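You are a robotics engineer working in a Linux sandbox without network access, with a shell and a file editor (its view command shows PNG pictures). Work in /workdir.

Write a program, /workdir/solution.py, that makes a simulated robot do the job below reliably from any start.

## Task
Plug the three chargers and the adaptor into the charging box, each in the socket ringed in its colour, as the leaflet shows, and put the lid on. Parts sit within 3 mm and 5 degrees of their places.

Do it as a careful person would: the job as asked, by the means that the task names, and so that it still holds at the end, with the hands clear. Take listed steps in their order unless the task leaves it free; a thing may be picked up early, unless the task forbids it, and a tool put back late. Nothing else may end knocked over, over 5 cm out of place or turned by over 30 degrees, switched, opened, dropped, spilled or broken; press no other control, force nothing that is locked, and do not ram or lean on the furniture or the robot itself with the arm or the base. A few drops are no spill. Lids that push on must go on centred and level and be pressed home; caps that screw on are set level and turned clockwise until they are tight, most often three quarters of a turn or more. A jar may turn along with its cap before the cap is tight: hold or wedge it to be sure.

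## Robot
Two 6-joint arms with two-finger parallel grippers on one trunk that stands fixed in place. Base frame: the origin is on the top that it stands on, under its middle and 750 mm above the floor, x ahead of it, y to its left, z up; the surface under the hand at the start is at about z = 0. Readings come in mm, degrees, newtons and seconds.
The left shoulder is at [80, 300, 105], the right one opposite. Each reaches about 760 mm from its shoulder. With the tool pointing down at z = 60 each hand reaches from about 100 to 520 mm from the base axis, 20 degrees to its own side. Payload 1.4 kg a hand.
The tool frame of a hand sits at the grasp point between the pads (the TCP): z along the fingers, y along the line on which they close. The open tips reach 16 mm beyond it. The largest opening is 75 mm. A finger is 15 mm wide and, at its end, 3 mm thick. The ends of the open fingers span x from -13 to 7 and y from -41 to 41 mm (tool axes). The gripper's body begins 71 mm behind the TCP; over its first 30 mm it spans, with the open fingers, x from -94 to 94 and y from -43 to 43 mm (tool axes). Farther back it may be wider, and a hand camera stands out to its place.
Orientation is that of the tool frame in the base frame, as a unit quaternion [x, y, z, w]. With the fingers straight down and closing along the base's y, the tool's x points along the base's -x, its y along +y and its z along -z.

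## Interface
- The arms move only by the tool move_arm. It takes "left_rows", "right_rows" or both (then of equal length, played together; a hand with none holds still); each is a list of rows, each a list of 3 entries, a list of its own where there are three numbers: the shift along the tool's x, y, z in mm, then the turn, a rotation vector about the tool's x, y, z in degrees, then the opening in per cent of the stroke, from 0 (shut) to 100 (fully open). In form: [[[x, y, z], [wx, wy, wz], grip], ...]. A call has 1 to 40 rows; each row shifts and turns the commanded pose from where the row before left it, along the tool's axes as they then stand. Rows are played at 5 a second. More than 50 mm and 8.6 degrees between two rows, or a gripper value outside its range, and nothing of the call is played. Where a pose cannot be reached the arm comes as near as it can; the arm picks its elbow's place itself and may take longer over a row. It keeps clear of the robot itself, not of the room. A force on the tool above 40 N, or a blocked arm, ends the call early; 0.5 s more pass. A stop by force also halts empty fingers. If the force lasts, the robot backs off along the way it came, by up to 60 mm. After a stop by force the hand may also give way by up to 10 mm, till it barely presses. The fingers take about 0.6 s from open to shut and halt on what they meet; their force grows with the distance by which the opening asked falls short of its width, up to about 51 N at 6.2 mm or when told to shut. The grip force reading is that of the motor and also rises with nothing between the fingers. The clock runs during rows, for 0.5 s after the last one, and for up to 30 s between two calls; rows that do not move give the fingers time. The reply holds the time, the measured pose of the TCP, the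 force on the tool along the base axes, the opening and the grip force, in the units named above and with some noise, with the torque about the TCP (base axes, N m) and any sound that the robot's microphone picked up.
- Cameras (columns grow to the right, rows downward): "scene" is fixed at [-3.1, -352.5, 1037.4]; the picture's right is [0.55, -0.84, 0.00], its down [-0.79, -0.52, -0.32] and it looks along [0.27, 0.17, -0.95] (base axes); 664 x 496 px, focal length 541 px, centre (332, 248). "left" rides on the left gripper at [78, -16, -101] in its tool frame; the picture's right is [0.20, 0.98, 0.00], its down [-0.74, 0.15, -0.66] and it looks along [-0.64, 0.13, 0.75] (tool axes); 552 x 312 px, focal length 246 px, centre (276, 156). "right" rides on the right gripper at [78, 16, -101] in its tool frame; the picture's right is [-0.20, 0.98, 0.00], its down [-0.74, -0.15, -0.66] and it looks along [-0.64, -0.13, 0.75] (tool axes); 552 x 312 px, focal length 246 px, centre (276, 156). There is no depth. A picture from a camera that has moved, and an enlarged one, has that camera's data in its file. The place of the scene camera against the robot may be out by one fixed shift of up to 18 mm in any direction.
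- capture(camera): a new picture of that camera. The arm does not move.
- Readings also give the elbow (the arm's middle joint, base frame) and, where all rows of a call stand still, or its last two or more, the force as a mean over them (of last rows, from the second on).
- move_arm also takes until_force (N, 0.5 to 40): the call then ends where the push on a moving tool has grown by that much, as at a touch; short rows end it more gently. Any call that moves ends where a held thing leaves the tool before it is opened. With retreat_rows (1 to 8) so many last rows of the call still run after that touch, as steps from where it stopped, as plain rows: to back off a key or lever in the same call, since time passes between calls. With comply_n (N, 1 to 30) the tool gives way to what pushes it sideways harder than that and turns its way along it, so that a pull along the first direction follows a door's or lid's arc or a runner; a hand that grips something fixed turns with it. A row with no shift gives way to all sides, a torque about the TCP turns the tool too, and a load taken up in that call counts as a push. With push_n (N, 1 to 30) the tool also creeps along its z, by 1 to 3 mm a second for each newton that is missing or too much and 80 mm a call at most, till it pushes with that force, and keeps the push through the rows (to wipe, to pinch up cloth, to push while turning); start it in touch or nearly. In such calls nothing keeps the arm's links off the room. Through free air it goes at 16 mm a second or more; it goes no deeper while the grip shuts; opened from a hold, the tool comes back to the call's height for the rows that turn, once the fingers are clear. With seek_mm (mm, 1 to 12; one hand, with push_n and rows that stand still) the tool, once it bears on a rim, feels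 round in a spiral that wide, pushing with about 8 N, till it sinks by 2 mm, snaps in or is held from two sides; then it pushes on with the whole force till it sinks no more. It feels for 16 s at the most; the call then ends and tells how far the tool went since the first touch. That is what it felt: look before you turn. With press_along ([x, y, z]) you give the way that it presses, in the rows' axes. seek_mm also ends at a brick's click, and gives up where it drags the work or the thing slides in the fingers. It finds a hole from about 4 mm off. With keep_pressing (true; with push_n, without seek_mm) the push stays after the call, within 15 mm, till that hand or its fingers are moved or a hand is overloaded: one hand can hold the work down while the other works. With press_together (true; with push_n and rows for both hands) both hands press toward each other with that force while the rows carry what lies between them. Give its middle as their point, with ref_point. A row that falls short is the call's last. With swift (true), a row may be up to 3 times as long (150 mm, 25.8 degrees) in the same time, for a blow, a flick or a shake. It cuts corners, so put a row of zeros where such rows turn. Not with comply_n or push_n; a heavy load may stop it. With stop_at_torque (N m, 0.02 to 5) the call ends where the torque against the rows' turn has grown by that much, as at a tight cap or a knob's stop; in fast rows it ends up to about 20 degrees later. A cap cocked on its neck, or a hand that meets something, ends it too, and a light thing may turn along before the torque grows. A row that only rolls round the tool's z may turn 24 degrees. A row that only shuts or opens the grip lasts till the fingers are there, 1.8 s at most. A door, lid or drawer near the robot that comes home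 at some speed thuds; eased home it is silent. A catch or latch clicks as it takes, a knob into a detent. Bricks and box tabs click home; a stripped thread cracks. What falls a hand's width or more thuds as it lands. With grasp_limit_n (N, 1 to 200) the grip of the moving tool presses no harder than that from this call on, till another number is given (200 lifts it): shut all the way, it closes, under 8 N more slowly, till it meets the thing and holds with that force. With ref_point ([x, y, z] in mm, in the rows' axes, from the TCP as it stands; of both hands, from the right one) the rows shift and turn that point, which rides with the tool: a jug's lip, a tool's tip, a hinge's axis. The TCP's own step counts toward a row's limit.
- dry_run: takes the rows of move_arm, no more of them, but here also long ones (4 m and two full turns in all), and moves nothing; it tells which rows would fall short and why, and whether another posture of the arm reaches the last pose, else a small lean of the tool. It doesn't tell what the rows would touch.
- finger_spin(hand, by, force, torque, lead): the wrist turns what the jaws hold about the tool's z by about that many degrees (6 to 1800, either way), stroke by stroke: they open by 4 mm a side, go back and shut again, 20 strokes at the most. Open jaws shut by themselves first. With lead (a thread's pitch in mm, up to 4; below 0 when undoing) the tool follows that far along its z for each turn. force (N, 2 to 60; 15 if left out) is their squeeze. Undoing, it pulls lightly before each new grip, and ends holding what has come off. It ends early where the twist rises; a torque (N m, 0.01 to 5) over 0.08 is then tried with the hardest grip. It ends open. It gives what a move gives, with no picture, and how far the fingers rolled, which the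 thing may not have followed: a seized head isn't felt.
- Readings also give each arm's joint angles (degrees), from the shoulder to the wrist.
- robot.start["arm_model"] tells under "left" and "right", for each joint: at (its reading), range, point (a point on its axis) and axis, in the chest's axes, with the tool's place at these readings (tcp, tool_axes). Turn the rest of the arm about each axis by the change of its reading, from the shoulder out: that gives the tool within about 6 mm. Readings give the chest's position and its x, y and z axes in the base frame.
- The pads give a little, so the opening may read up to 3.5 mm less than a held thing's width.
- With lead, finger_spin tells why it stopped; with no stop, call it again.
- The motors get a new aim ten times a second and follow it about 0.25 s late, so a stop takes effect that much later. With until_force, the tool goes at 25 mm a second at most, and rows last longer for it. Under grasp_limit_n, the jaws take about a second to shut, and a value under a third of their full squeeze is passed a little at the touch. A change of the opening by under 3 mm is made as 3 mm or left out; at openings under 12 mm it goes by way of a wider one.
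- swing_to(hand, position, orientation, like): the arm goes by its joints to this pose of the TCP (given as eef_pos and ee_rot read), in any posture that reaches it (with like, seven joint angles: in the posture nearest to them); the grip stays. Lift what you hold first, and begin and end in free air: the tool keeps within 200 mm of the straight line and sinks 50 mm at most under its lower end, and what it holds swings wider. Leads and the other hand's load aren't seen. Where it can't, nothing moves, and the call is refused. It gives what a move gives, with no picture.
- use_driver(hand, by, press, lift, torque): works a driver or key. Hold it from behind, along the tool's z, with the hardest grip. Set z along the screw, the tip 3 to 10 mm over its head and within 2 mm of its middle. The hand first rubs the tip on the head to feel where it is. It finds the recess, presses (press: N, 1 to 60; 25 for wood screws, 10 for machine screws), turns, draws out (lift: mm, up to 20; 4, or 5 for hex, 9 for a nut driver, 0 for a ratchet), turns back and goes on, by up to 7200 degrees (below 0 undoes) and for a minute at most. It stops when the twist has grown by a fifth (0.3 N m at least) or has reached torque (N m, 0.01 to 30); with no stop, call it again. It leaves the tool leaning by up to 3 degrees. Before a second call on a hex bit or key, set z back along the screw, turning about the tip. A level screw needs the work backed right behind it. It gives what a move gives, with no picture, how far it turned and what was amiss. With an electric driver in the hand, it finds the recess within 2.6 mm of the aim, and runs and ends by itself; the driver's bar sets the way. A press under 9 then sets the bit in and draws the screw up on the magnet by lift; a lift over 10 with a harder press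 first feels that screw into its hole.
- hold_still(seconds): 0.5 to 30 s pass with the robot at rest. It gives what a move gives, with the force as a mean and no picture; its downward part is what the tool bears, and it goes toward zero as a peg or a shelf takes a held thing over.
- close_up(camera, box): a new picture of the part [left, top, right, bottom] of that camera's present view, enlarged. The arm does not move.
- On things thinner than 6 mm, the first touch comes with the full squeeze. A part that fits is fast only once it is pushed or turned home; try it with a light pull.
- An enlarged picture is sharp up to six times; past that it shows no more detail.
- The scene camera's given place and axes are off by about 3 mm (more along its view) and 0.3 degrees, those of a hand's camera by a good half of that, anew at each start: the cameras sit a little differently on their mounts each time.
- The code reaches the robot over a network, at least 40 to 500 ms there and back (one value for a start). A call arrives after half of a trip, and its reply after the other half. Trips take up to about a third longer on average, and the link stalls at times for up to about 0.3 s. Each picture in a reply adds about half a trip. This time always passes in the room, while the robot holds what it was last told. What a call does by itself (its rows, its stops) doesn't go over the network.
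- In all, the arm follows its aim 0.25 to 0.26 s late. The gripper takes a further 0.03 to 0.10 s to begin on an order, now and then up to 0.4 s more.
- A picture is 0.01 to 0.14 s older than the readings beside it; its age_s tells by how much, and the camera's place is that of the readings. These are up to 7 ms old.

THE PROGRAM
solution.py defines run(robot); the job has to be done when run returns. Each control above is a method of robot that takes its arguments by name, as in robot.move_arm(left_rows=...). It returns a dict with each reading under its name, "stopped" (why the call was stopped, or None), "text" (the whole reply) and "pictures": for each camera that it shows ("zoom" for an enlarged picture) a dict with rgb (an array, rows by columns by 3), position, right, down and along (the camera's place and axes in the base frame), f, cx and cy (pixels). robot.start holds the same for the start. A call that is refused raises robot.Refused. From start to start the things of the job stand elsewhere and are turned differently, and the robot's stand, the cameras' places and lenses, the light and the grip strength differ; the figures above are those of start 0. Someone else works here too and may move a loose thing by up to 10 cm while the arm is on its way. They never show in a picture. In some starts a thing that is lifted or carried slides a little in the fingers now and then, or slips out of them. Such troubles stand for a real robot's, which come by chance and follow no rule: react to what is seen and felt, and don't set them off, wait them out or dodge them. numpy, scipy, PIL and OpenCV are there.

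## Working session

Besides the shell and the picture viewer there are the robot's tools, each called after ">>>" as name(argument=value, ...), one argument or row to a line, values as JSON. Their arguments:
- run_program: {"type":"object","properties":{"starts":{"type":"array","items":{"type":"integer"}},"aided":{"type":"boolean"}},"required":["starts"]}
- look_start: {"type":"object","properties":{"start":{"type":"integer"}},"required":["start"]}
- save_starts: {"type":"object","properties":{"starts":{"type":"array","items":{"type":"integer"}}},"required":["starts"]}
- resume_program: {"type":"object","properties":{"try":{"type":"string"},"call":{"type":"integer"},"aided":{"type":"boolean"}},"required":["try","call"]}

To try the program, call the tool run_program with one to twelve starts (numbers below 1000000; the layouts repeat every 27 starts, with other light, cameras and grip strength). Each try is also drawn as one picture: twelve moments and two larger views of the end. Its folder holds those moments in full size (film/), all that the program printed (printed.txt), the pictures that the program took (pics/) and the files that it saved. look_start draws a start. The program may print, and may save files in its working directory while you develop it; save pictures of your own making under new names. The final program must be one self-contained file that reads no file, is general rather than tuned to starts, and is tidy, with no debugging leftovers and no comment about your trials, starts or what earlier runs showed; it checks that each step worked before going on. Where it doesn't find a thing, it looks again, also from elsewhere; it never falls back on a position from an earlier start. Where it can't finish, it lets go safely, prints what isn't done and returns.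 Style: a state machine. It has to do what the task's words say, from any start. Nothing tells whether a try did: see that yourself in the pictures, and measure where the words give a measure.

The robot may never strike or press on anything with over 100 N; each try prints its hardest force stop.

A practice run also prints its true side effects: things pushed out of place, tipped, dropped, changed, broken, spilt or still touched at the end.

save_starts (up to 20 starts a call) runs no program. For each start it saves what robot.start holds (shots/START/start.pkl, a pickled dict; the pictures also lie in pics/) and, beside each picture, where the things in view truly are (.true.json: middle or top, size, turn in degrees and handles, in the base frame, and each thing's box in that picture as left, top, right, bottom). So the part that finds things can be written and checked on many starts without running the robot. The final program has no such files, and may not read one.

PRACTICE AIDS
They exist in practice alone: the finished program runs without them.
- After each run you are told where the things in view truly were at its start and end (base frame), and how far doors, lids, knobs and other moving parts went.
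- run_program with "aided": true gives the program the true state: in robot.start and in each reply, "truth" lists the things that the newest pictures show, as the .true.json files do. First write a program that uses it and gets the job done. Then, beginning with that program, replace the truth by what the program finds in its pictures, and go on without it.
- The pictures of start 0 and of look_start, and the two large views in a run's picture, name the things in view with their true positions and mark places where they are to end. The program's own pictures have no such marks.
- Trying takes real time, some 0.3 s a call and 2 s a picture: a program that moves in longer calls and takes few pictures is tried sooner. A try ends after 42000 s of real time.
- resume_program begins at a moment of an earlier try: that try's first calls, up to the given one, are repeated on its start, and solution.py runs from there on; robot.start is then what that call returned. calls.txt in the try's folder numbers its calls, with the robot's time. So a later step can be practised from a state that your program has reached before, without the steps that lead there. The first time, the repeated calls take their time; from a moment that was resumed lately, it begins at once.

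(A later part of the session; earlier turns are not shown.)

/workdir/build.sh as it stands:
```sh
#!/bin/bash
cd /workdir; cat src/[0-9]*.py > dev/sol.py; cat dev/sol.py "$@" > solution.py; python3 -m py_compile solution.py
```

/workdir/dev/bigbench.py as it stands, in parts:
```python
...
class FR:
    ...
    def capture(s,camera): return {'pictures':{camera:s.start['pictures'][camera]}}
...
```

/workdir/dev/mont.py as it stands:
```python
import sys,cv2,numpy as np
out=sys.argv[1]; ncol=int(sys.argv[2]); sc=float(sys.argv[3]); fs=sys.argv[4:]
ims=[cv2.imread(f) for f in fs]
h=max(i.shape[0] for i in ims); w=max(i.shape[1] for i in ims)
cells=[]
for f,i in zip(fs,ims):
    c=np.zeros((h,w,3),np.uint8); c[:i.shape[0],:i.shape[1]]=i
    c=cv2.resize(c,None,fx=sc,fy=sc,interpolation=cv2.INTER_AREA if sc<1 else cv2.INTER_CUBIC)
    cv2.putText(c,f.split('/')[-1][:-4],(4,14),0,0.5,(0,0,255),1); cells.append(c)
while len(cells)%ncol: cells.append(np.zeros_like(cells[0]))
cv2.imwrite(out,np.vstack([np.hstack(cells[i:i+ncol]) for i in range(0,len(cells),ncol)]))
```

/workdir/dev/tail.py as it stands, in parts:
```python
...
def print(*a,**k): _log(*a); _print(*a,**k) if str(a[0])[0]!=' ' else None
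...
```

>>> run_program(
  starts=[420,421,422,423,424,425,426,427,428,429,430,431],
)

```text
start 420: the program ran to its end; ended at 1024 s after 519 calls; force stops 0; side effects: none; picture: runs/061_start420/film.png
truly, at the start (base frame, mm): blue charger middle [388.0, 137.0, 13.0], turned -39.0 degrees; black charger middle [177.0, -211.0, 19.0], turned 99.0 degrees; pink charger middle [294.0, -101.0, 14.0], turned 120.0 degrees; grey adaptor middle [365.0, -268.0, 20.0], turned 83.0 degrees; charging box lid middle [255.0, 307.0, 18.0], turned 4.0 degrees; battery cover middle [350.0, 450.0, 8.0], turned -105.0 degrees; charger holder middle [320.0, -155.0, 14.0], turned -90.0 degrees; charging box cord middle [543.0, -148.0, 21.0]; leaflet middle [585.0, 119.0, 133.0], turned -90.0 degrees; charging box middle [270.0, 80.0, 41.0], turned -90.0 degrees; camera body middle [337.0, 534.0, 18.0], turned -78.0 degrees; leaflet middle [559.0, 690.0, 133.0], turned -90.0 degrees
truly, at the end (base frame, mm): grey adaptor middle [270.0, -4.0, 43.0], turned 90.0 degrees; charging box lid middle [270.0, 80.0, 94.0], turned -90.0 degrees; camera battery middle [230.0, 460.0, 14.0], turned -15.0 degrees; battery cover middle [350.0, 450.0, 8.0], turned -105.0 degrees; charger holder middle [320.0, -153.0, 14.0], turned -91.0 degrees; charging box cord middle [544.0, -148.0, 21.0]; charging box middle [270.0, 80.0, 41.0], turned -90.0 degrees; leaflet middle [559.0, 690.0, 133.0], turned -90.0 degrees

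start 421: the program ran to its end; ended at 1213 s after 676 calls; force stops 0; side effects: none; picture: runs/061_start421/film.png
truly, at the start (base frame, mm): blue charger middle [386.0, -555.0, 35.0], turned 180.0 degrees; black charger middle [64.0, -599.0, 17.0], turned -27.0 degrees; pink charger middle [346.0, -271.0, 14.0], turned 76.0 degrees; charging box lid middle [261.0, -80.0, 18.0], turned -13.0 degrees; leaflet middle [509.0, 290.0, 133.0], turned -90.0 degrees; leaflet middle [530.0, -226.0, 133.0], turned -91.0 degrees; charging box middle [220.0, -320.0, 41.0], turned -90.0 degrees; camera body middle [287.0, 134.0, 18.0], turned -78.0 degrees; camera bracket middle [306.0, 488.0, 9.0], turned -96.0 degrees; battery cover middle [300.0, 50.0, 8.0], turned -105.0 degrees; charging box cord middle [493.0, -548.0, 21.0]; charger holder middle [270.0, -555.0, 14.0], turned -90.0 degrees; camera battery middle [180.0, 60.0, 14.0], turned -15.0 degrees
truly, at the end (base frame, mm): blue charger middle [220.0, -232.0, 42.0], turned -90.0 degrees; charging box lid middle [220.0, -320.0, 94.0], turned -90.0 degrees; wrist cuff middle [185.0, 440.0, 44.0], turned -82.0 degrees; charging box middle [220.0, -320.0, 41.0], turned -90.0 degrees; marker block middle [190.0, 535.0, 16.0], turned -100.0 degrees; camera bracket middle [306.0, 488.0, 9.0], turned -96.0 degrees; charger holder middle [269.0, -546.0, 14.0], turned -88.0 degrees; leaflet middle [530.0, -226.0, 133.0], turned -91.0 degrees; charging box cord middle [493.0, -548.0, 21.0]; leaflet middle [509.0, 290.0, 133.0], turned -90.0 degrees; camera body middle [287.0, 134.0, 18.0], turned -78.0 degrees; camera battery middle [180.0, 60.0, 14.0], turned -15.0 degrees

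start 422: the program ran to its end; ended at 930 s after 543 calls; force stops 0; side effects: none; picture: runs/061_start422/film.png
truly, at the start (base frame, mm): blue charger middle [209.0, -100.0, 13.0], turned -108.0 degrees; black charger middle [124.0, -87.0, 17.0], turned 118.0 degrees; pink charger middle [111.0, 54.0, 14.0], turned 112.0 degrees; grey adaptor middle [275.0, -280.0, 20.0], turned -180.0 degrees; charging box lid middle [273.0, 310.0, 18.0], turned 4.0 degrees; charger holder middle [320.0, -155.0, 14.0], turned -90.0 degrees; battery cover middle [350.0, 450.0, 8.0], turned -105.0 degrees; charging box cord middle [543.0, -148.0, 21.0]; leaflet middle [577.0, 127.0, 133.0], turned -91.0 degrees; charging box middle [270.0, 80.0, 41.0], turned -90.0 degrees; camera body middle [337.0, 534.0, 18.0], turned -78.0 degrees; steel thumb nut middle [225.0, 550.0, 8.0], turned 90.0 degrees; leaflet middle [559.0, 690.0, 133.0], turned -90.0 degrees
truly, at the end (base frame, mm): charging box lid middle [270.0, 80.0, 94.0], turned -90.0 degrees; camera battery middle [230.0, 460.0, 14.0], turned -15.0 degrees; steel thumb nut middle [225.0, 550.0, 8.0], turned 90.0 degrees; camera body middle [337.0, 534.0, 18.0], turned -78.0 degrees; battery cover middle [350.0, 450.0, 8.0], turned -105.0 degrees; charger holder middle [320.0, -146.0, 14.0], turned -92.0 degrees; charging box cord middle [543.0, -148.0, 21.0]; charging box middle [270.0, 80.0, 41.0], turned -90.0 degrees; leaflet middle [559.0, 690.0, 133.0], turned -90.0 degrees

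start 423: the program ran to its end; ended at 751 s after 441 calls; force stops 0; side effects: none; picture: runs/061_start423/film.png
truly, at the start (base frame, mm): blue charger middle [101.0, -568.0, 13.0], turned -95.0 degrees; black charger middle [52.0, -450.0, 17.0], turned -11.0 degrees; pink charger middle [434.0, -409.0, 14.0], turned 73.0 degrees; grey adaptor middle [363.0, -668.0, 20.0], turned 153.0 degrees; charging box lid middle [282.0, -77.0, 18.0], turned 12.0 degrees; leaflet middle [559.0, 290.0, 133.0], turned -90.0 degrees; charging box middle [270.0, -320.0, 41.0], turned -90.0 degrees; camera body middle [337.0, 134.0, 18.0], turned -78.0 degrees; leaflet middle [601.0, -295.0, 133.0], turned -90.0 degrees; camera bracket middle [356.0, 488.0, 9.0], turned -96.0 degrees; steel thumb nut middle [225.0, 150.0, 8.0], turned 90.0 degrees; battery cover middle [350.0, 50.0, 8.0], turned -105.0 degrees; charger holder middle [320.0, -555.0, 14.0], turned -90.0 degrees; camera battery middle [230.0, 60.0, 14.0], turned -15.0 degrees; charging box cord middle [543.0, -548.0, 21.0]; charging box plug middle [687.0, -620.0, 160.0], turned -90.0 degrees
truly, at the end (base frame, mm): charging box lid middle [270.0, -320.0, 94.0], turned -90.0 degrees; wrist cuff middle [235.0, 440.0, 44.0], turned -82.0 degrees; charging box middle [270.0, -320.0, 41.0], turned -90.0 degrees; camera bracket middle [356.0, 488.0, 9.0], turned -96.0 degrees; charger holder middle [321.0, -554.0, 14.0], turned -89.0 degrees; steel thumb nut middle [225.0, 150.0, 8.0], turned 90.0 degrees; leaflet middle [601.0, -295.0, 133.0], turned -90.0 degrees; charging box cord middle [543.0, -548.0, 21.0]; camera body middle [337.0, 134.0, 18.0], turned -78.0 degrees; leaflet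 middle [559.0, 290.0, 133.0], turned -90.0 degrees; camera battery middle [230.0, 60.0, 14.0], turned -15.0 degrees

start 424: the program ran to its end; ended at 970 s after 538 calls; force stops 0; side effects: none; picture: runs/061_start424/film.png
truly, at the start (base frame, mm): blue charger middle [152.0, -176.0, 13.0], turned 6.0 degrees; black charger middle [358.0, -482.0, 17.0], turned 82.0 degrees; pink charger middle [157.0, -472.0, 14.0], turned 177.0 degrees; grey adaptor middle [432.0, -13.0, 20.0], turned 118.0 degrees; charging box lid middle [330.0, 119.0, 18.0], turned -2.0 degrees; camera body middle [337.0, 334.0, 18.0], turned -78.0 degrees; battery cover middle [350.0, 250.0, 8.0], turned -105.0 degrees; charger holder middle [320.0, -355.0, 14.0], turned -90.0 degrees; charging box cord middle [543.0, -348.0, 21.0]; camera battery middle [230.0, 260.0, 14.0], turned -15.0 degrees; steel thumb nut middle [225.0, 350.0, 8.0], turned 90.0 degrees; charging box middle [270.0, -120.0, 41.0], turned -90.0 degrees; leaflet middle [559.0, 490.0, 133.0], turned -90.0 degrees; leaflet middle [598.0, -68.0, 133.0], turned -91.0 degrees
truly, at the end (base frame, mm): charging box lid middle [269.0, -120.0, 94.0], turned -90.0 degrees; charger holder middle [320.0, -356.0, 14.0], turned -90.0 degrees; steel thumb nut middle [225.0, 350.0, 8.0], turned 90.0 degrees; camera body middle [337.0, 334.0, 18.0], turned -78.0 degrees; camera battery middle [230.0, 260.0, 14.0], turned -15.0 degrees; battery cover middle [350.0, 250.0, 8.0], turned -105.0 degrees; charging box middle [270.0, -120.0, 41.0], turned -90.0 degrees; charging box cord middle [543.0, -348.0, 21.0]; leaflet middle [559.0, 490.0, 133.0], turned -90.0 degrees; charging box plug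 middle [687.0, -420.0, 160.0], turned -90.0 degrees

start 425: the program ran to its end; ended at 907 s after 460 calls; force stops 0; side effects: none; picture: runs/061_start425/film.png
truly, at the start (base frame, mm): blue charger middle [417.0, -1.0, 13.0], turned 74.0 degrees; black charger middle [142.0, 38.0, 17.0], turned 88.0 degrees; pink charger middle [285.0, -95.0, 14.0], turned -121.0 degrees; grey adaptor middle [239.0, -277.0, 20.0], turned 41.0 degrees; charging box lid middle [251.0, 300.0, 18.0], turned -2.0 degrees; battery cover middle [350.0, 450.0, 8.0], turned -105.0 degrees; charger holder middle [320.0, -155.0, 14.0], turned -90.0 degrees; charging box cord middle [543.0, -148.0, 21.0]; leaflet middle [593.0, 139.0, 133.0], turned -91.0 degrees; camera battery middle [230.0, 460.0, 14.0], turned -15.0 degrees; charging box middle [270.0, 80.0, 41.0], turned -90.0 degrees; camera body middle [337.0, 534.0, 18.0], turned -78.0 degrees; leaflet middle [559.0, 690.0, 133.0], turned -90.0 degrees
truly, at the end (base frame, mm): blue charger middle [270.0, 168.0, 42.0], turned -90.0 degrees; black charger middle [270.0, 116.0, 46.0], turned 90.0 degrees; grey adaptor middle [270.0, -4.0, 43.0], turned 90.0 degrees; charging box lid middle [270.0, 80.0, 94.0], turned -90.0 degrees; camera battery middle [230.0, 460.0, 14.0], turned -15.0 degrees; battery cover middle [350.0, 450.0, 8.0], turned -105.0 degrees; charger holder middle [320.0, -150.0, 14.0], turned -91.0 degrees; charging box cord middle [543.0, -148.0, 21.0]; charging box middle [270.0, 80.0, 41.0], turned -90.0 degrees; leaflet middle [559.0, 690.0, 133.0], turned -90.0 degrees

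start 426: the program ran to its end; ended at 971 s after 468 calls; force stops 0; side effects: none; picture: runs/061_start426/film.png
truly, at the start (base frame, mm): blue charger middle [352.0, -146.0, 13.0], turned -140.0 degrees; black charger middle [48.0, -480.0, 17.0], turned -124.0 degrees; pink charger middle [321.0, -455.0, 37.0], turned -180.0 degrees; grey adaptor middle [83.0, -152.0, 20.0], turned -7.0 degrees; charging box lid middle [233.0, 47.0, 18.0], turned -179.0 degrees; leaflet middle [509.0, 390.0, 133.0], turned -90.0 degrees; camera body middle [287.0, 234.0, 18.0], turned -78.0 degrees; leaflet middle [536.0, -161.0, 133.0], turned -86.0 degrees; battery cover middle [300.0, 150.0, 8.0], turned -105.0 degrees; charging box cord middle [493.0, -448.0, 21.0]; charging box middle [220.0, -220.0, 41.0], turned -90.0 degrees; charger holder middle [270.0, -455.0, 14.0], turned -90.0 degrees; steel thumb nut middle [175.0, 250.0, 8.0], turned 90.0 degrees; camera battery middle [180.0, 160.0, 14.0], turned -15.0 degrees; camera bracket middle [306.0, 588.0, 9.0], turned -96.0 degrees; charging box plug middle [637.0, -520.0, 160.0], turned -90.0 degrees
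truly, at the end (base frame, mm): blue charger middle [220.0, -132.0, 42.0], turned 90.0 degrees; black charger middle [220.0, -184.0, 46.0], turned 90.0 degrees; pink charger middle [220.0, -236.0, 44.0], turned -90.0 degrees; grey adaptor middle [220.0, -304.0, 43.0], turned 90.0 degrees; charging box lid middle [219.0, -221.0, 94.0], turned -90.0 degrees; charger holder middle [270.0, -455.0, 14.0], turned -90.0 degrees; charging box middle [220.0, -220.0, 41.0], turned -90.0 degrees; camera bracket middle [306.0, 588.0, 9.0], turned -96.0 degrees; steel thumb nut middle [175.0, 250.0, 8.0], turned 90.0 degrees; camera body middle [287.0, 234.0, 18.0], turned -78.0 degrees; charging box cord middle [493.0, -448.0, 21.0]; leaflet middle [509.0, 390.0, 133.0], turned -90.0 degrees; camera battery middle [180.0, 160.0, 14.0], turned -15.0 degrees; battery cover middle [300.0, 150.0, 8.0], turned -105.0 degrees; leaflet middle [536.0, -161.0, 133.0], turned -86.0 degrees; charging box plug middle [637.0, -520.0, 160.0], turned -90.0 degrees

start 427: the program ran to its end; ended at 635 s after 369 calls; force stops 0; side effects: none; picture: runs/061_start427/film.png
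truly, at the start (base frame, mm): blue charger middle [432.0, -545.0, 35.0], turned 179.0 degrees; black charger middle [29.0, -533.0, 17.0], turned -6.0 degrees; pink charger middle [438.0, -226.0, 14.0], turned -161.0 degrees; grey adaptor middle [390.0, -642.0, 20.0], turned -162.0 degrees; charging box lid middle [238.0, -79.0, 18.0], turned 13.0 degrees; leaflet middle [559.0, 290.0, 133.0], turned -90.0 degrees; charger holder middle [316.0, -543.0, 14.0], turned -91.0 degrees; camera body middle [337.0, 134.0, 18.0], turned -78.0 degrees; camera bracket middle [356.0, 488.0, 9.0], turned -96.0 degrees; steel thumb nut middle [225.0, 150.0, 8.0], turned 90.0 degrees; battery cover middle [350.0, 50.0, 8.0], turned -105.0 degrees; camera battery middle [230.0, 60.0, 14.0], turned -15.0 degrees; charging box middle [270.0, -320.0, 41.0], turned -90.0 degrees; charging box cord middle [543.0, -548.0, 21.0]
truly, at the end (base frame, mm): charging box lid middle [270.0, -320.0, 94.0], turned 90.0 degrees; charging box middle [270.0, -320.0, 41.0], turned -90.0 degrees; camera bracket middle [356.0, 488.0, 9.0], turned -96.0 degrees; charger holder middle [316.0, -546.0, 14.0], turned -92.0 degrees; steel thumb nut middle [225.0, 150.0, 8.0], turned 90.0 degrees; leaflet middle [599.0, -286.0, 133.0], turned -89.0 degrees; charging box cord middle [543.0, -548.0, 21.0]; camera body middle [337.0, 134.0, 18.0], turned -78.0 degrees; leaflet middle [559.0, 290.0, 133.0], turned -90.0 degrees; camera battery middle [230.0, 60.0, 14.0], turned -15.0 degrees

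start 428: the program ran to its end; ended at 1018 s after 533 calls; force stops 0; side effects: none; picture: runs/061_start428/film.png
truly, at the start (base frame, mm): blue charger middle [417.0, 45.0, 13.0], turned -18.0 degrees; black charger middle [127.0, -140.0, 17.0], turned -96.0 degrees; pink charger middle [154.0, 14.0, 14.0], turned 148.0 degrees; grey adaptor middle [235.0, -257.0, 20.0], turned -4.0 degrees; charging box lid middle [319.0, 337.0, 18.0], turned 2.0 degrees; battery cover middle [350.0, 450.0, 8.0], turned -105.0 degrees; charger holder middle [320.0, -155.0, 14.0], turned -90.0 degrees; charging box cord middle [543.0, -148.0, 21.0]; leaflet middle [590.0, 118.0, 133.0], turned -93.0 degrees; charging box middle [270.0, 80.0, 41.0], turned -90.0 degrees; camera body middle [337.0, 534.0, 18.0], turned -78.0 degrees; steel thumb nut middle [225.0, 550.0, 8.0], turned 90.0 degrees; leaflet middle [559.0, 690.0, 133.0], turned -90.0 degrees
truly, at the end (base frame, mm): charging box lid middle [269.0, 80.0, 94.0], turned -90.0 degrees; camera battery middle [230.0, 460.0, 14.0], turned -15.0 degrees; steel thumb nut middle [225.0, 550.0, 8.0], turned 90.0 degrees; battery cover middle [350.0, 450.0, 8.0], turned -105.0 degrees; camera body middle [337.0, 534.0, 18.0], turned -78.0 degrees; charger holder middle [320.0, -158.0, 14.0], turned -89.0 degrees; charging box cord middle [543.0, -148.0, 21.0]; charging box middle [270.0, 80.0, 41.0], turned -90.0 degrees; leaflet middle [559.0, 690.0, 133.0], turned -90.0 degrees

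start 429: the program ran to its end; ended at 898 s after 459 calls; force stops 0; side effects: none; picture: runs/061_start429/film.png
truly, at the start (base frame, mm): blue charger middle [404.0, -4.0, 13.0], turned 81.0 degrees; black charger middle [123.0, 54.0, 17.0], turned -157.0 degrees; pink charger middle [38.0, -126.0, 14.0], turned -3.0 degrees; grey adaptor middle [275.0, -258.0, 20.0], turned 45.0 degrees; charging box lid middle [307.0, 341.0, 18.0], turned -5.0 degrees; battery cover middle [350.0, 450.0, 8.0], turned -105.0 degrees; charger holder middle [320.0, -155.0, 14.0], turned -90.0 degrees; leaflet middle [599.0, 200.0, 133.0], turned -91.0 degrees; charging box cord middle [543.0, -148.0, 21.0]; camera battery middle [230.0, 460.0, 14.0], turned -15.0 degrees; charging box middle [270.0, 80.0, 41.0], turned -90.0 degrees; camera body middle [337.0, 534.0, 18.0], turned -78.0 degrees; charging box plug middle [687.0, -220.0, 160.0], turned -90.0 degrees; steel thumb nut middle [225.0, 550.0, 8.0], turned 90.0 degrees; leaflet middle [559.0, 690.0, 133.0], turned -90.0 degrees
truly, at the end (base frame, mm): charging box lid middle [269.0, 80.0, 94.0], turned -90.0 degrees; camera battery middle [230.0, 460.0, 14.0], turned -15.0 degrees; steel thumb nut middle [225.0, 550.0, 8.0], turned 90.0 degrees; battery cover middle [350.0, 450.0, 8.0], turned -105.0 degrees; camera body middle [337.0, 534.0, 18.0], turned -78.0 degrees; charger holder middle [320.0, -152.0, 14.0], turned -91.0 degrees; charging box cord middle [543.0, -148.0, 21.0]; charging box middle [270.0, 80.0, 41.0], turned -90.0 degrees; leaflet middle [559.0, 690.0, 133.0], turned -90.0 degrees; charging box plug middle [687.0, -220.0, 160.0], turned -90.0 degrees

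start 430: the program ran to its end; ended at 1204 s after 586 calls; force stops 0; side effects: none; picture: runs/061_start430/film.png
truly, at the start (base frame, mm): blue charger middle [125.0, -120.0, 13.0], turned -175.0 degrees; black charger middle [294.0, -309.0, 17.0], turned 51.0 degrees; pink charger middle [316.0, 162.0, 14.0], turned 10.0 degrees; grey adaptor middle [356.0, -1.0, 20.0], turned 56.0 degrees; charging box lid middle [255.0, 279.0, 18.0], turned -1.0 degrees; charging box cord middle [493.0, -198.0, 21.0]; battery cover middle [300.0, 400.0, 8.0], turned -105.0 degrees; charger holder middle [261.0, -197.0, 14.0], turned -87.0 degrees; camera body middle [287.0, 484.0, 18.0], turned -78.0 degrees; leaflet middle [542.0, 90.0, 133.0], turned -89.0 degrees; camera battery middle [180.0, 410.0, 14.0], turned -15.0 degrees; charging box middle [220.0, 30.0, 41.0], turned -90.0 degrees; leaflet middle [509.0, 640.0, 133.0], turned -90.0 degrees
truly, at the end (base frame, mm): charging box lid middle [220.0, 30.0, 94.0], turned -90.0 degrees; camera battery middle [180.0, 410.0, 14.0], turned -15.0 degrees; camera body middle [287.0, 484.0, 18.0], turned -78.0 degrees; battery cover middle [300.0, 400.0, 8.0], turned -105.0 degrees; charger holder middle [261.0, -197.0, 14.0], turned -86.0 degrees; charging box cord middle [493.0, -198.0, 21.0]; leaflet middle [509.0, 640.0, 133.0], turned -90.0 degrees; charging box plug middle [637.0, -270.0, 160.0], turned -90.0 degrees; charging box middle [220.0, 30.0, 41.0], turned -90.0 degrees

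start 431: the program ran to its end; ended at 1113 s after 678 calls; force stops 0; side effects: none; picture: runs/061_start431/film.png
truly, at the start (base frame, mm): blue charger middle [135.0, -604.0, 13.0], turned 178.0 degrees; black charger middle [417.0, -464.0, 17.0], turned -51.0 degrees; pink charger middle [236.0, -591.0, 14.0], turned 31.0 degrees; grey adaptor middle [99.0, -509.0, 20.0], turned -144.0 degrees; charging box lid middle [253.0, -181.0, 18.0], turned 11.0 degrees; camera bracket middle [356.0, 388.0, 9.0], turned -96.0 degrees; leaflet middle [559.0, 190.0, 133.0], turned -90.0 degrees; wrist cuff middle [235.0, 340.0, 44.0], turned -82.0 degrees; leaflet middle [576.0, -385.0, 133.0], turned -90.0 degrees; charging box middle [270.0, -420.0, 41.0], turned -90.0 degrees; battery cover middle [350.0, -50.0, 8.0], turned -105.0 degrees; camera body middle [337.0, 34.0, 18.0], turned -78.0 degrees; steel thumb nut middle [225.0, 50.0, 8.0], turned 90.0 degrees; camera battery middle [230.0, -40.0, 14.0], turned -15.0 degrees; charger holder middle [320.0, -655.0, 14.0], turned -90.0 degrees; charging box cord middle [543.0, -648.0, 21.0]
truly, at the end (base frame, mm): charging box lid middle [270.0, -420.0, 94.0], turned -90.0 degrees; charging box middle [270.0, -420.0, 41.0], turned -90.0 degrees; marker block middle [240.0, 435.0, 16.0], turned -100.0 degrees; wrist cuff middle [235.0, 340.0, 44.0], turned -82.0 degrees; camera bracket middle [356.0, 388.0, 9.0], turned -96.0 degrees; charger holder middle [320.0, -650.0, 14.0], turned -89.0 degrees; leaflet middle [576.0, -385.0, 133.0], turned -90.0 degrees; camera battery middle [230.0, -40.0, 14.0], turned -15.0 degrees; battery cover middle [350.0, -50.0, 8.0], turned -105.0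 degrees; charging box cord middle [543.0, -648.0, 21.0]; steel thumb nut middle [225.0, 50.0, 8.0], turned 90.0 degrees
```

```bash
cd /workdir; cat runs/061_*/printed.txt | head; ls runs/061_start421 runs/061_start421/film; ls runs/061_start421/pics | tail -24; tail -40 runs/061_start421/calls.txt | tr '\n' ';' | cut -c1-1200
```

```text
runs/061_start421:
calls.txt
film
film.png
pics
printed.txt
solution.py

runs/061_start421/film:
00_0s.png
01_37s.png
02_68s.png
03_123s.png
04_200s.png
05_291s.png
06_424s.png
07_559s.png
08_701s.png
09_866s.png
10_999s.png
11_1213s.png
666_zoom.json
666_zoom.png
671_zoom.json
671_zoom.png
675_zoom.json
675_zoom.png
684_zoom.json
684_zoom.png
687_zoom.json
687_zoom.png
692_zoom.json
692_zoom.png
695_zoom.json
695_zoom.png
701_right.json
701_right.png
705_right.json
705_right.png
709_right.json
709_right.png
712_right.json
712_right.png
729_zoom.json
729_zoom.png
637 1143.9 s move_arm;638 1145.2 s move_arm;639 1145.5 s close_up;640 1147.8 s move_arm;641 1152.3 s move_arm;642 1152.6 s close_up;643 1154.4 s move_arm;644 1155.8 s move_arm;645 1157.0 s move_arm;646 1158.4 s move_arm;647 1160.5 s move_arm;648 1160.8 s capture;649 1162.4 s move_arm;650 1164.2 s move_arm;651 1166.1 s move_arm;652 1166.5 s capture;653 1167.2 s dry_run;654 1172.4 s move_arm;655 1172.7 s capture;656 1174.7 s move_arm;657 1176.0 s move_arm;658 1176.4 s capture;659 1178.3 s move_arm;660 1179.6 s move_arm;661 1180.9 s move_arm;662 1182.2 s move_arm;663 1183.9 s move_arm;664 1185.3 s move_arm;665 1185.6 s dry_run;666 1194.6 s move_arm;667 1194.9 s dry_run;668 1197.0 s move_arm;669 1199.0 s move_arm;670 1201.1 s move_arm;671 1203.6 s move_arm;672 1205.3 s move_arm;673 1207.0 s move_arm;674 1208.7 s move_arm;675 1209.0 s close_up;676 1212.9 s move_arm;
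```

View /workdir/runs/061_start421/film.png

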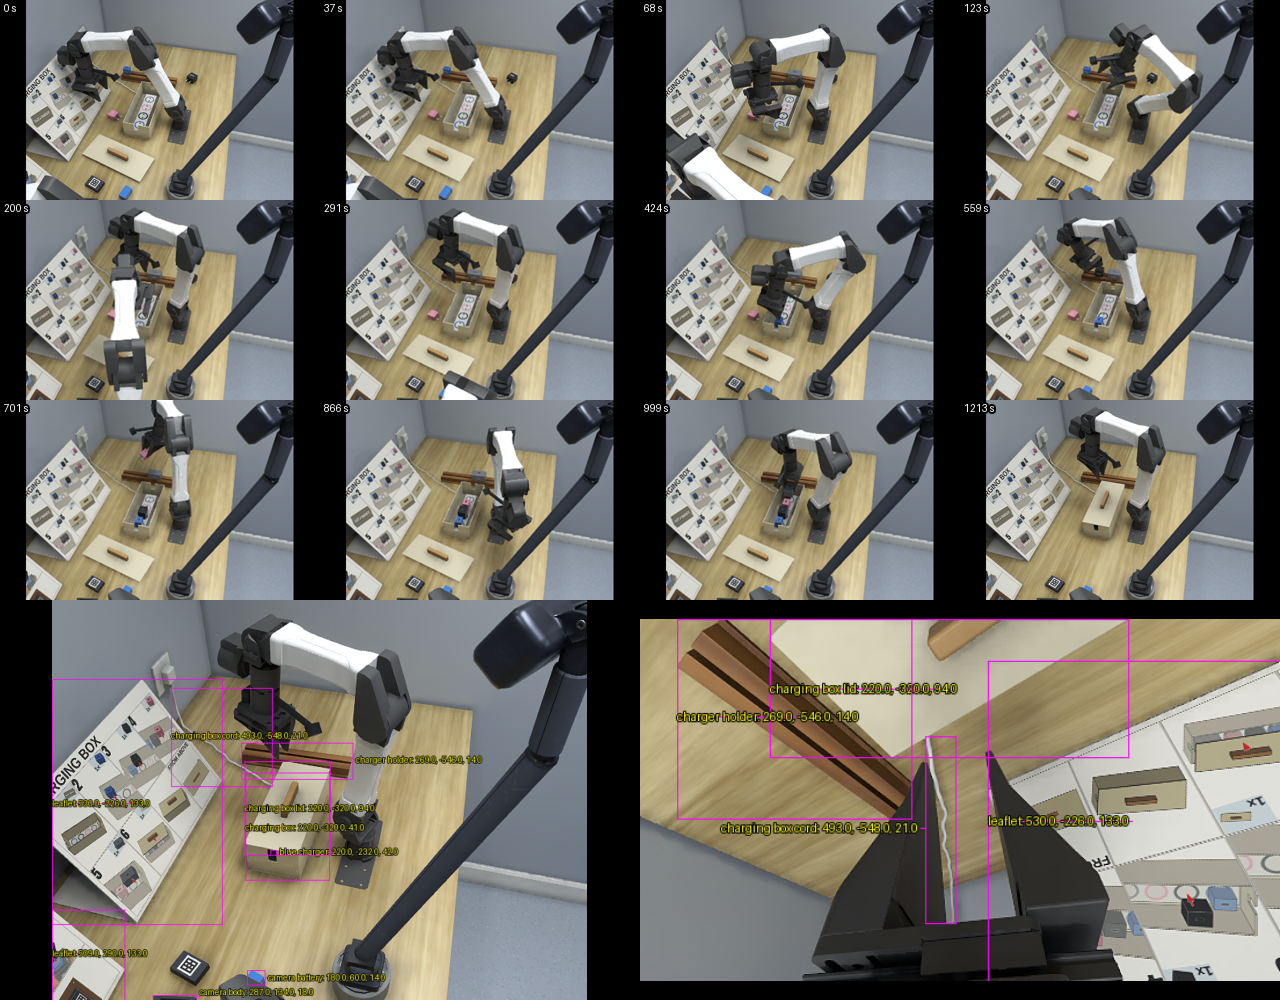

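```bash
cd /workdir && cat > dev/prelid.py <<'E'
import sys,glob,os,re
out=[]
for d in sorted(glob.glob(f'runs/{sys.argv[1]}_*')):
    L=[l.split() for l in open(d+'/calls.txt') if l.strip() and l.split()[0].isdigit()]
    dry=[i for i,l in enumerate(L) if l[3]=='dry_run']
    pics=[i for i,l in enumerate(L) if l[3] in('capture','close_up')]
    k=next(i for i in pics if i>dry[-4])
    files=sorted(f for f in glob.glob(d+'/pics/*.png') if not os.path.basename(f).startswith('000'))
    print(d,L[k][0],len(L),len(pics),len(files),file=sys.stderr)
    out.append(files[pics.index(k)])
print(' '.join(out))
E
python3 dev/mont.py view/prelid061.png 3 0.8 $(python3 dev/prelid.py 061)
```

```text
runs/061_start420 496 519 134 134
runs/061_start421 639 676 270 270
runs/061_start422 504 543 139 139
runs/061_start423 408 441 131 131
runs/061_start424 500 538 143 143
runs/061_start425 429 460 131 131
runs/061_start426 430 468 141 141
runs/061_start427 334 369 121 121
runs/061_start428 497 533 144 144
runs/061_start429 422 459 123 123
runs/061_start430 555 586 149 149
runs/061_start431 641 678 198 198
```

View /workdir/view/prelid061.png

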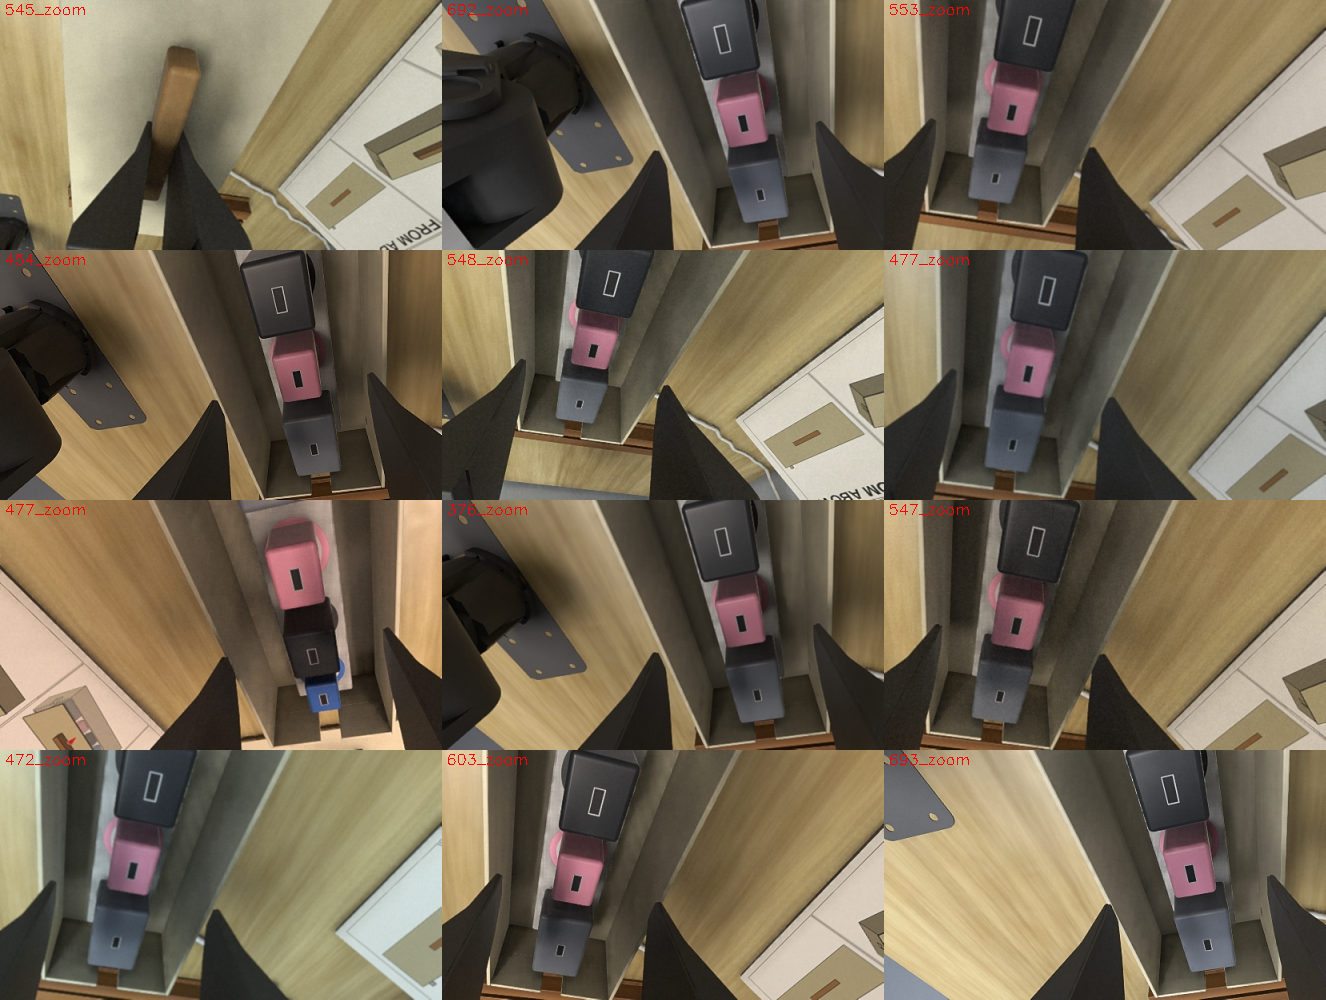

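```bash
cd /workdir && for d in runs/061_*; do echo -n "$d scene pics: "; ls $d/pics | grep 'scene.png' | cut -d_ -f1 | tr '\n' ' '; echo; done; tail -75 runs/061_start420/calls.txt | awk '{printf "%s:%s ", $1, substr($4,1,3)}'; cat > solution.py <<'E'
def run(robot):
    seen = {t["name"]: t for t in robot.start.get("truth") or []}
    for camera in ("scene", "left", "right"):
        seen.update({t["name"]: t for t in robot.capture(camera=camera).get("truth") or []})
    print("; ".join(f"{n} {t['centre']} yaw {t.get('yaw')} tilt {t.get('tilt')}" for n, t in seen.items()
                    if n.split()[0] in ("blue", "black", "pink", "grey") or n == "charging box"))
E
```

```text
runs/061_start420 scene pics: 000 001 002 017 
runs/061_start421 scene pics: 000 001 002 032 047 062 205 211 217 529 
runs/061_start422 scene pics: 000 001 002 021 026 
runs/061_start423 scene pics: 000 001 002 009 016 036 
runs/061_start424 scene pics: 000 001 002 023 059 129 392 421 
runs/061_start425 scene pics: 000 001 002 017 178 
runs/061_start426 scene pics: 000 001 002 030 040 048 
runs/061_start427 scene pics: 000 001 002 035 050 
runs/061_start428 scene pics: 000 001 002 017 387 466 538 
runs/061_start429 scene pics: 000 001 002 022 
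runs/061_start430 scene pics: 000 001 002 017 091 129 
runs/061_start431 scene pics: 000 001 002 022 175 185 557 574 597 
445:clo 446:dry 447:mov 448:clo 449:mov 450:mov 451:mov 452:mov 453:clo 454:mov 455:mov 456:mov 457:clo 458:mov 459:clo 460:mov 461:mov 462:clo 463:dry 464:mov 465:mov 466:mov 467:mov 468:mov 469:mov 470:mov 471:mov 472:clo 473:mov 474:mov 475:clo 476:dry 477:mov 478:mov 479:mov 480:clo 481:mov 482:mov 483:clo 484:mov 485:mov 486:mov 487:mov 488:mov 489:clo 490:mov 491:mov 492:mov 493:clo 494:dry 495:mov 496:clo 497:dry 498:mov 499:clo 500:mov 501:mov 502:clo 503:mov 504:mov 505:mov 506:mov 507:mov 508:dry 509:mov 510:dry 511:mov 512:mov 513:mov 514:mov 515:mov 516:mov 517:mov 518:clo 519:mov 
```

>>> resume_program(
  try="061_start431",
  call=641,
  aided=true,
)

```text
start 431: the program ran to its end; ended at 1056 s after 3 calls; force stops 0; side effects: none; picture: runs/062_start431/film.png
truly, at the start (base frame, mm): blue charger middle [135.0, -604.0, 13.0], turned 178.0 degrees; black charger middle [417.0, -464.0, 17.0], turned -51.0 degrees; pink charger middle [236.0, -591.0, 14.0], turned 31.0 degrees; grey adaptor middle [99.0, -509.0, 20.0], turned -144.0 degrees; charging box lid middle [253.0, -181.0, 18.0], turned 11.0 degrees; camera bracket middle [356.0, 388.0, 9.0], turned -96.0 degrees; leaflet middle [559.0, 190.0, 133.0], turned -90.0 degrees; wrist cuff middle [235.0, 340.0, 44.0], turned -82.0 degrees; leaflet middle [576.0, -385.0, 133.0], turned -90.0 degrees; charging box middle [270.0, -420.0, 41.0], turned -90.0 degrees; battery cover middle [350.0, -50.0, 8.0], turned -105.0 degrees; camera body middle [337.0, 34.0, 18.0], turned -78.0 degrees; steel thumb nut middle [225.0, 50.0, 8.0], turned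 90.0 degrees; camera battery middle [230.0, -40.0, 14.0], turned -15.0 degrees; charger holder middle [320.0, -655.0, 14.0], turned -90.0 degrees; charging box cord middle [543.0, -648.0, 21.0]
truly, at the end (base frame, mm): black charger middle [270.0, -384.0, 46.0], turned 90.0 degrees; pink charger middle [270.0, -436.0, 44.0], turned 90.0 degrees; grey adaptor middle [270.0, -504.0, 43.0], turned 90.0 degrees; charging box lid middle [253.0, -181.0, 18.0], turned 11.0 degrees; charging box middle [270.0, -420.0, 41.0], turned -90.0 degrees; marker block middle [240.0, 435.0, 16.0], turned -100.0 degrees; wrist cuff middle [235.0, 340.0, 44.0], turned -82.0 degrees; charger holder middle [320.0, -650.0, 14.0], turned -89.0 degrees; camera bracket middle [356.0, 388.0, 9.0], turned -96.0 degrees; leaflet middle [576.0, -385.0, 133.0], turned -90.0 degrees; charging box cord middle [543.0, -648.0, 21.0]; battery cover middle [350.0, -50.0, 8.0], turned -105.0 degrees; camera battery middle [230.0, -40.0, 14.0], turned -15.0 degrees; card holder middle [100.0, 835.0, 10.0], turned -90.0 degrees; cooler fan middle [-15.0, 800.0, 6.0], turned -100.0 degrees; steel thumb nut middle [225.0, 50.0, 8.0], turned 90.0 degrees
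blue charger [270.0, -332.0, 42.0] yaw 90.0 tilt 0; black charger [270.0, -384.0, 46.0] yaw 90.0 tilt 0; pink charger [270.0, -436.0, 44.0] yaw 90.0 tilt 1; grey adaptor [270.0, -504.0, 43.0] yaw 90.0 tilt 0; charging box [270.0, -420.0, 41.0] yaw -90.0 tilt 0
```

>>> resume_program(
  try="061_start430",
  call=555,
  aided=true,
)

```text
start 430: the program ran to its end; ended at 1144 s after 3 calls; force stops 0; side effects: none; picture: runs/063_start430/film.png
truly, at the start (base frame, mm): blue charger middle [125.0, -120.0, 13.0], turned -175.0 degrees; black charger middle [294.0, -309.0, 17.0], turned 51.0 degrees; pink charger middle [316.0, 162.0, 14.0], turned 10.0 degrees; grey adaptor middle [356.0, -1.0, 20.0], turned 56.0 degrees; charging box lid middle [255.0, 279.0, 18.0], turned -1.0 degrees; charging box cord middle [493.0, -198.0, 21.0]; battery cover middle [300.0, 400.0, 8.0], turned -105.0 degrees; charger holder middle [261.0, -197.0, 14.0], turned -87.0 degrees; camera body middle [287.0, 484.0, 18.0], turned -78.0 degrees; leaflet middle [542.0, 90.0, 133.0], turned -89.0 degrees; camera battery middle [180.0, 410.0, 14.0], turned -15.0 degrees; charging box middle [220.0, 30.0, 41.0], turned -90.0 degrees; leaflet middle [509.0, 640.0, 133.0], turned -90.0 degrees
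truly, at the end (base frame, mm): blue charger middle [220.0, 118.0, 42.0], turned -90.0 degrees; black charger middle [220.0, 66.0, 46.0], turned 90.0 degrees; pink charger middle [220.0, 14.0, 44.0], turned -90.0 degrees; grey adaptor middle [220.0, -54.0, 43.0], turned 90.0 degrees; charging box lid middle [255.0, 279.0, 18.0], turned -1.0 degrees; charging box middle [220.0, 30.0, 41.0], turned -90.0 degrees; charger holder middle [261.0, -197.0, 14.0], turned -86.0 degrees; leaflet middle [542.0, 90.0, 133.0], turned -89.0 degrees; charging box cord middle [493.0, -198.0, 21.0]; charging box plug middle [637.0, -270.0, 160.0], turned -90.0 degrees; battery cover middle [300.0, 400.0, 8.0], turned -105.0 degrees; camera battery middle [180.0, 410.0, 14.0], turned -15.0 degrees
blue charger [220.0, 118.0, 42.0] yaw -90.0 tilt 1; black charger [220.0, 66.0, 46.0] yaw 90.0 tilt 0; pink charger [220.0, 14.0, 44.0] yaw -90.0 tilt 1; grey adaptor [220.0, -54.0, 43.0] yaw 90.0 tilt 0; charging box [220.0, 30.0, 41.0] yaw -90.0 tilt 0
```

>>> resume_program(
  try="061_start429",
  call=422,
  aided=true,
)

```text
start 429: the program ran to its end; ended at 834 s after 3 calls; force stops 0; side effects: none; picture: runs/064_start429/film.png
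truly, at the start (base frame, mm): blue charger middle [404.0, -4.0, 13.0], turned 81.0 degrees; black charger middle [123.0, 54.0, 17.0], turned -157.0 degrees; pink charger middle [38.0, -126.0, 14.0], turned -3.0 degrees; grey adaptor middle [275.0, -258.0, 20.0], turned 45.0 degrees; charging box lid middle [307.0, 341.0, 18.0], turned -5.0 degrees; battery cover middle [350.0, 450.0, 8.0], turned -105.0 degrees; charger holder middle [320.0, -155.0, 14.0], turned -90.0 degrees; leaflet middle [599.0, 200.0, 133.0], turned -91.0 degrees; charging box cord middle [543.0, -148.0, 21.0]; camera battery middle [230.0, 460.0, 14.0], turned -15.0 degrees; charging box middle [270.0, 80.0, 41.0], turned -90.0 degrees; camera body middle [337.0, 534.0, 18.0], turned -78.0 degrees; charging box plug middle [687.0, -220.0, 160.0], turned -90.0 degrees; steel thumb nut middle [225.0, 550.0, 8.0], turned 90.0 degrees; leaflet middle [559.0, 690.0, 133.0], turned -90.0 degrees
truly, at the end (base frame, mm): blue charger middle [270.0, 168.0, 42.0], turned -90.0 degrees; black charger middle [270.0, 116.0, 46.0], turned 90.0 degrees; pink charger middle [270.0, 64.0, 44.0], turned 90.0 degrees; grey adaptor middle [270.0, -4.0, 43.0], turned 90.0 degrees; charging box lid middle [307.0, 341.0, 18.0], turned -5.0 degrees; charging box middle [270.0, 80.0, 41.0], turned -90.0 degrees; charger holder middle [320.0, -152.0, 14.0], turned -91.0 degrees; leaflet middle [599.0, 200.0, 133.0], turned -91.0 degrees; charging box cord middle [543.0, -148.0, 21.0]; battery cover middle [350.0, 450.0, 8.0], turned -105.0 degrees; camera battery middle [230.0, 460.0, 14.0], turned -15.0 degrees; charging box plug middle [687.0, -220.0, 160.0], turned -90.0 degrees
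blue charger [270.0, 168.0, 42.0] yaw -90.0 tilt 1; black charger [270.0, 116.0, 46.0] yaw 90.0 tilt 1; pink charger [270.0, 64.0, 44.0] yaw 90.0 tilt 0; grey adaptor [270.0, -4.0, 43.0] yaw 90.0 tilt 1; charging box [270.0, 80.0, 41.0] yaw -90.0 tilt 0
```

>>> resume_program(
  try="061_start428",
  call=497,
  aided=true,
)

```text
start 428: the program ran to its end; ended at 954 s after 3 calls; force stops 0; side effects: none; picture: runs/065_start428/film.png
truly, at the start (base frame, mm): blue charger middle [417.0, 45.0, 13.0], turned -18.0 degrees; black charger middle [127.0, -140.0, 17.0], turned -96.0 degrees; pink charger middle [154.0, 14.0, 14.0], turned 148.0 degrees; grey adaptor middle [235.0, -257.0, 20.0], turned -4.0 degrees; charging box lid middle [319.0, 337.0, 18.0], turned 2.0 degrees; battery cover middle [350.0, 450.0, 8.0], turned -105.0 degrees; charger holder middle [320.0, -155.0, 14.0], turned -90.0 degrees; charging box cord middle [543.0, -148.0, 21.0]; leaflet middle [590.0, 118.0, 133.0], turned -93.0 degrees; charging box middle [270.0, 80.0, 41.0], turned -90.0 degrees; camera body middle [337.0, 534.0, 18.0], turned -78.0 degrees; steel thumb nut middle [225.0, 550.0, 8.0], turned 90.0 degrees; leaflet middle [559.0, 690.0, 133.0], turned -90.0 degrees
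truly, at the end (base frame, mm): blue charger middle [270.0, 168.0, 42.0], turned -90.0 degrees; black charger middle [270.0, 116.0, 46.0], turned -90.0 degrees; pink charger middle [270.0, 64.0, 44.0], turned 90.0 degrees; grey adaptor middle [270.0, -4.0, 43.0], turned 90.0 degrees; charging box lid middle [317.0, 337.0, 18.0], turned 2.0 degrees; charging box middle [270.0, 80.0, 41.0], turned -90.0 degrees; charger holder middle [320.0, -158.0, 14.0], turned -89.0 degrees; leaflet middle [590.0, 118.0, 133.0], turned -93.0 degrees; charging box cord middle [543.0, -148.0, 21.0]; battery cover middle [350.0, 450.0, 8.0], turned -105.0 degrees; camera battery middle [230.0, 460.0, 14.0], turned -15.0 degrees
blue charger [270.0, 168.0, 42.0] yaw -90.0 tilt 0; black charger [270.0, 116.0, 46.0] yaw -90.0 tilt 0; pink charger [270.0, 64.0, 44.0] yaw 90.0 tilt 0; grey adaptor [270.0, -4.0, 43.0] yaw 90.0 tilt 0; charging box [270.0, 80.0, 41.0] yaw -90.0 tilt 0
```

>>> resume_program(
  try="061_start427",
  call=334,
  aided=true,
)

```text
start 427: the program ran to its end; ended at 574 s after 3 calls; force stops 0; side effects: none; picture: runs/066_start427/film.png
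truly, at the start (base frame, mm): blue charger middle [432.0, -545.0, 35.0], turned 179.0 degrees; black charger middle [29.0, -533.0, 17.0], turned -6.0 degrees; pink charger middle [438.0, -226.0, 14.0], turned -161.0 degrees; grey adaptor middle [390.0, -642.0, 20.0], turned -162.0 degrees; charging box lid middle [238.0, -79.0, 18.0], turned 13.0 degrees; leaflet middle [559.0, 290.0, 133.0], turned -90.0 degrees; charger holder middle [316.0, -543.0, 14.0], turned -91.0 degrees; camera body middle [337.0, 134.0, 18.0], turned -78.0 degrees; camera bracket middle [356.0, 488.0, 9.0], turned -96.0 degrees; steel thumb nut middle [225.0, 150.0, 8.0], turned 90.0 degrees; battery cover middle [350.0, 50.0, 8.0], turned -105.0 degrees; camera battery middle [230.0, 60.0, 14.0], turned -15.0 degrees; charging box middle [270.0, -320.0, 41.0], turned -90.0 degrees; charging box cord middle [543.0, -548.0, 21.0]
truly, at the end (base frame, mm): blue charger middle [270.0, -232.0, 42.0], turned -90.0 degrees; black charger middle [270.0, -284.0, 46.0], turned 90.0 degrees; pink charger middle [270.0, -336.0, 44.0], turned 90.0 degrees; grey adaptor middle [270.0, -404.0, 43.0], turned 90.0 degrees; charging box lid middle [238.0, -79.0, 18.0], turned 13.0 degrees; charging box middle [270.0, -320.0, 41.0], turned -90.0 degrees; wrist cuff middle [235.0, 440.0, 44.0], turned -82.0 degrees; marker block middle [240.0, 535.0, 16.0], turned -100.0 degrees; camera bracket middle [356.0, 488.0, 9.0], turned -96.0 degrees; charger holder middle [316.0, -546.0, 14.0], turned -92.0 degrees; leaflet middle [599.0, -286.0, 133.0], turned -89.0 degrees; steel thumb nut middle [225.0, 150.0, 8.0], turned 90.0 degrees; charging box cord middle [543.0, -548.0, 21.0]; camera body middle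 [337.0, 134.0, 18.0], turned -78.0 degrees; battery cover middle [350.0, 50.0, 8.0], turned -105.0 degrees; camera battery middle [230.0, 60.0, 14.0], turned -15.0 degrees
blue charger [270.0, -232.0, 42.0] yaw -90.0 tilt 0; black charger [270.0, -284.0, 46.0] yaw 90.0 tilt 0; pink charger [270.0, -336.0, 44.0] yaw 90.0 tilt 0; grey adaptor [270.0, -404.0, 43.0] yaw 90.0 tilt 0; charging box [270.0, -320.0, 41.0] yaw -90.0 tilt 0
```

>>> resume_program(
  try="061_start424",
  call=500,
  aided=true,
)

```text
start 424: the program ran to its end; ended at 904 s after 3 calls; force stops 0; side effects: none; picture: runs/067_start424/film.png
truly, at the start (base frame, mm): blue charger middle [152.0, -176.0, 13.0], turned 6.0 degrees; black charger middle [358.0, -482.0, 17.0], turned 82.0 degrees; pink charger middle [157.0, -472.0, 14.0], turned 177.0 degrees; grey adaptor middle [432.0, -13.0, 20.0], turned 118.0 degrees; charging box lid middle [330.0, 119.0, 18.0], turned -2.0 degrees; camera body middle [337.0, 334.0, 18.0], turned -78.0 degrees; battery cover middle [350.0, 250.0, 8.0], turned -105.0 degrees; charger holder middle [320.0, -355.0, 14.0], turned -90.0 degrees; charging box cord middle [543.0, -348.0, 21.0]; camera battery middle [230.0, 260.0, 14.0], turned -15.0 degrees; steel thumb nut middle [225.0, 350.0, 8.0], turned 90.0 degrees; charging box middle [270.0, -120.0, 41.0], turned -90.0 degrees; leaflet middle [559.0, 490.0, 133.0], turned -90.0 degrees; leaflet middle [598.0, -68.0, 133.0], turned -91.0 degrees
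truly, at the end (base frame, mm): blue charger middle [270.0, -32.0, 42.0], turned 90.0 degrees; black charger middle [270.0, -84.0, 46.0], turned 90.0 degrees; pink charger middle [270.0, -136.0, 44.0], turned 90.0 degrees; grey adaptor middle [270.0, -204.0, 43.0], turned 90.0 degrees; charging box lid middle [330.0, 119.0, 18.0], turned -2.0 degrees; charging box middle [270.0, -120.0, 41.0], turned -90.0 degrees; charger holder middle [320.0, -356.0, 14.0], turned -90.0 degrees; leaflet middle [598.0, -68.0, 133.0], turned -91.0 degrees; charging box cord middle [543.0, -348.0, 21.0]; battery cover middle [350.0, 250.0, 8.0], turned -105.0 degrees; charging box plug middle [687.0, -420.0, 160.0], turned -90.0 degrees
blue charger [270.0, -32.0, 42.0] yaw 90.0 tilt 1; black charger [270.0, -84.0, 46.0] yaw 90.0 tilt 0; pink charger [270.0, -136.0, 44.0] yaw 90.0 tilt 0; grey adaptor [270.0, -204.0, 43.0] yaw 90.0 tilt 0; charging box [270.0, -120.0, 41.0] yaw -90.0 tilt 0
```

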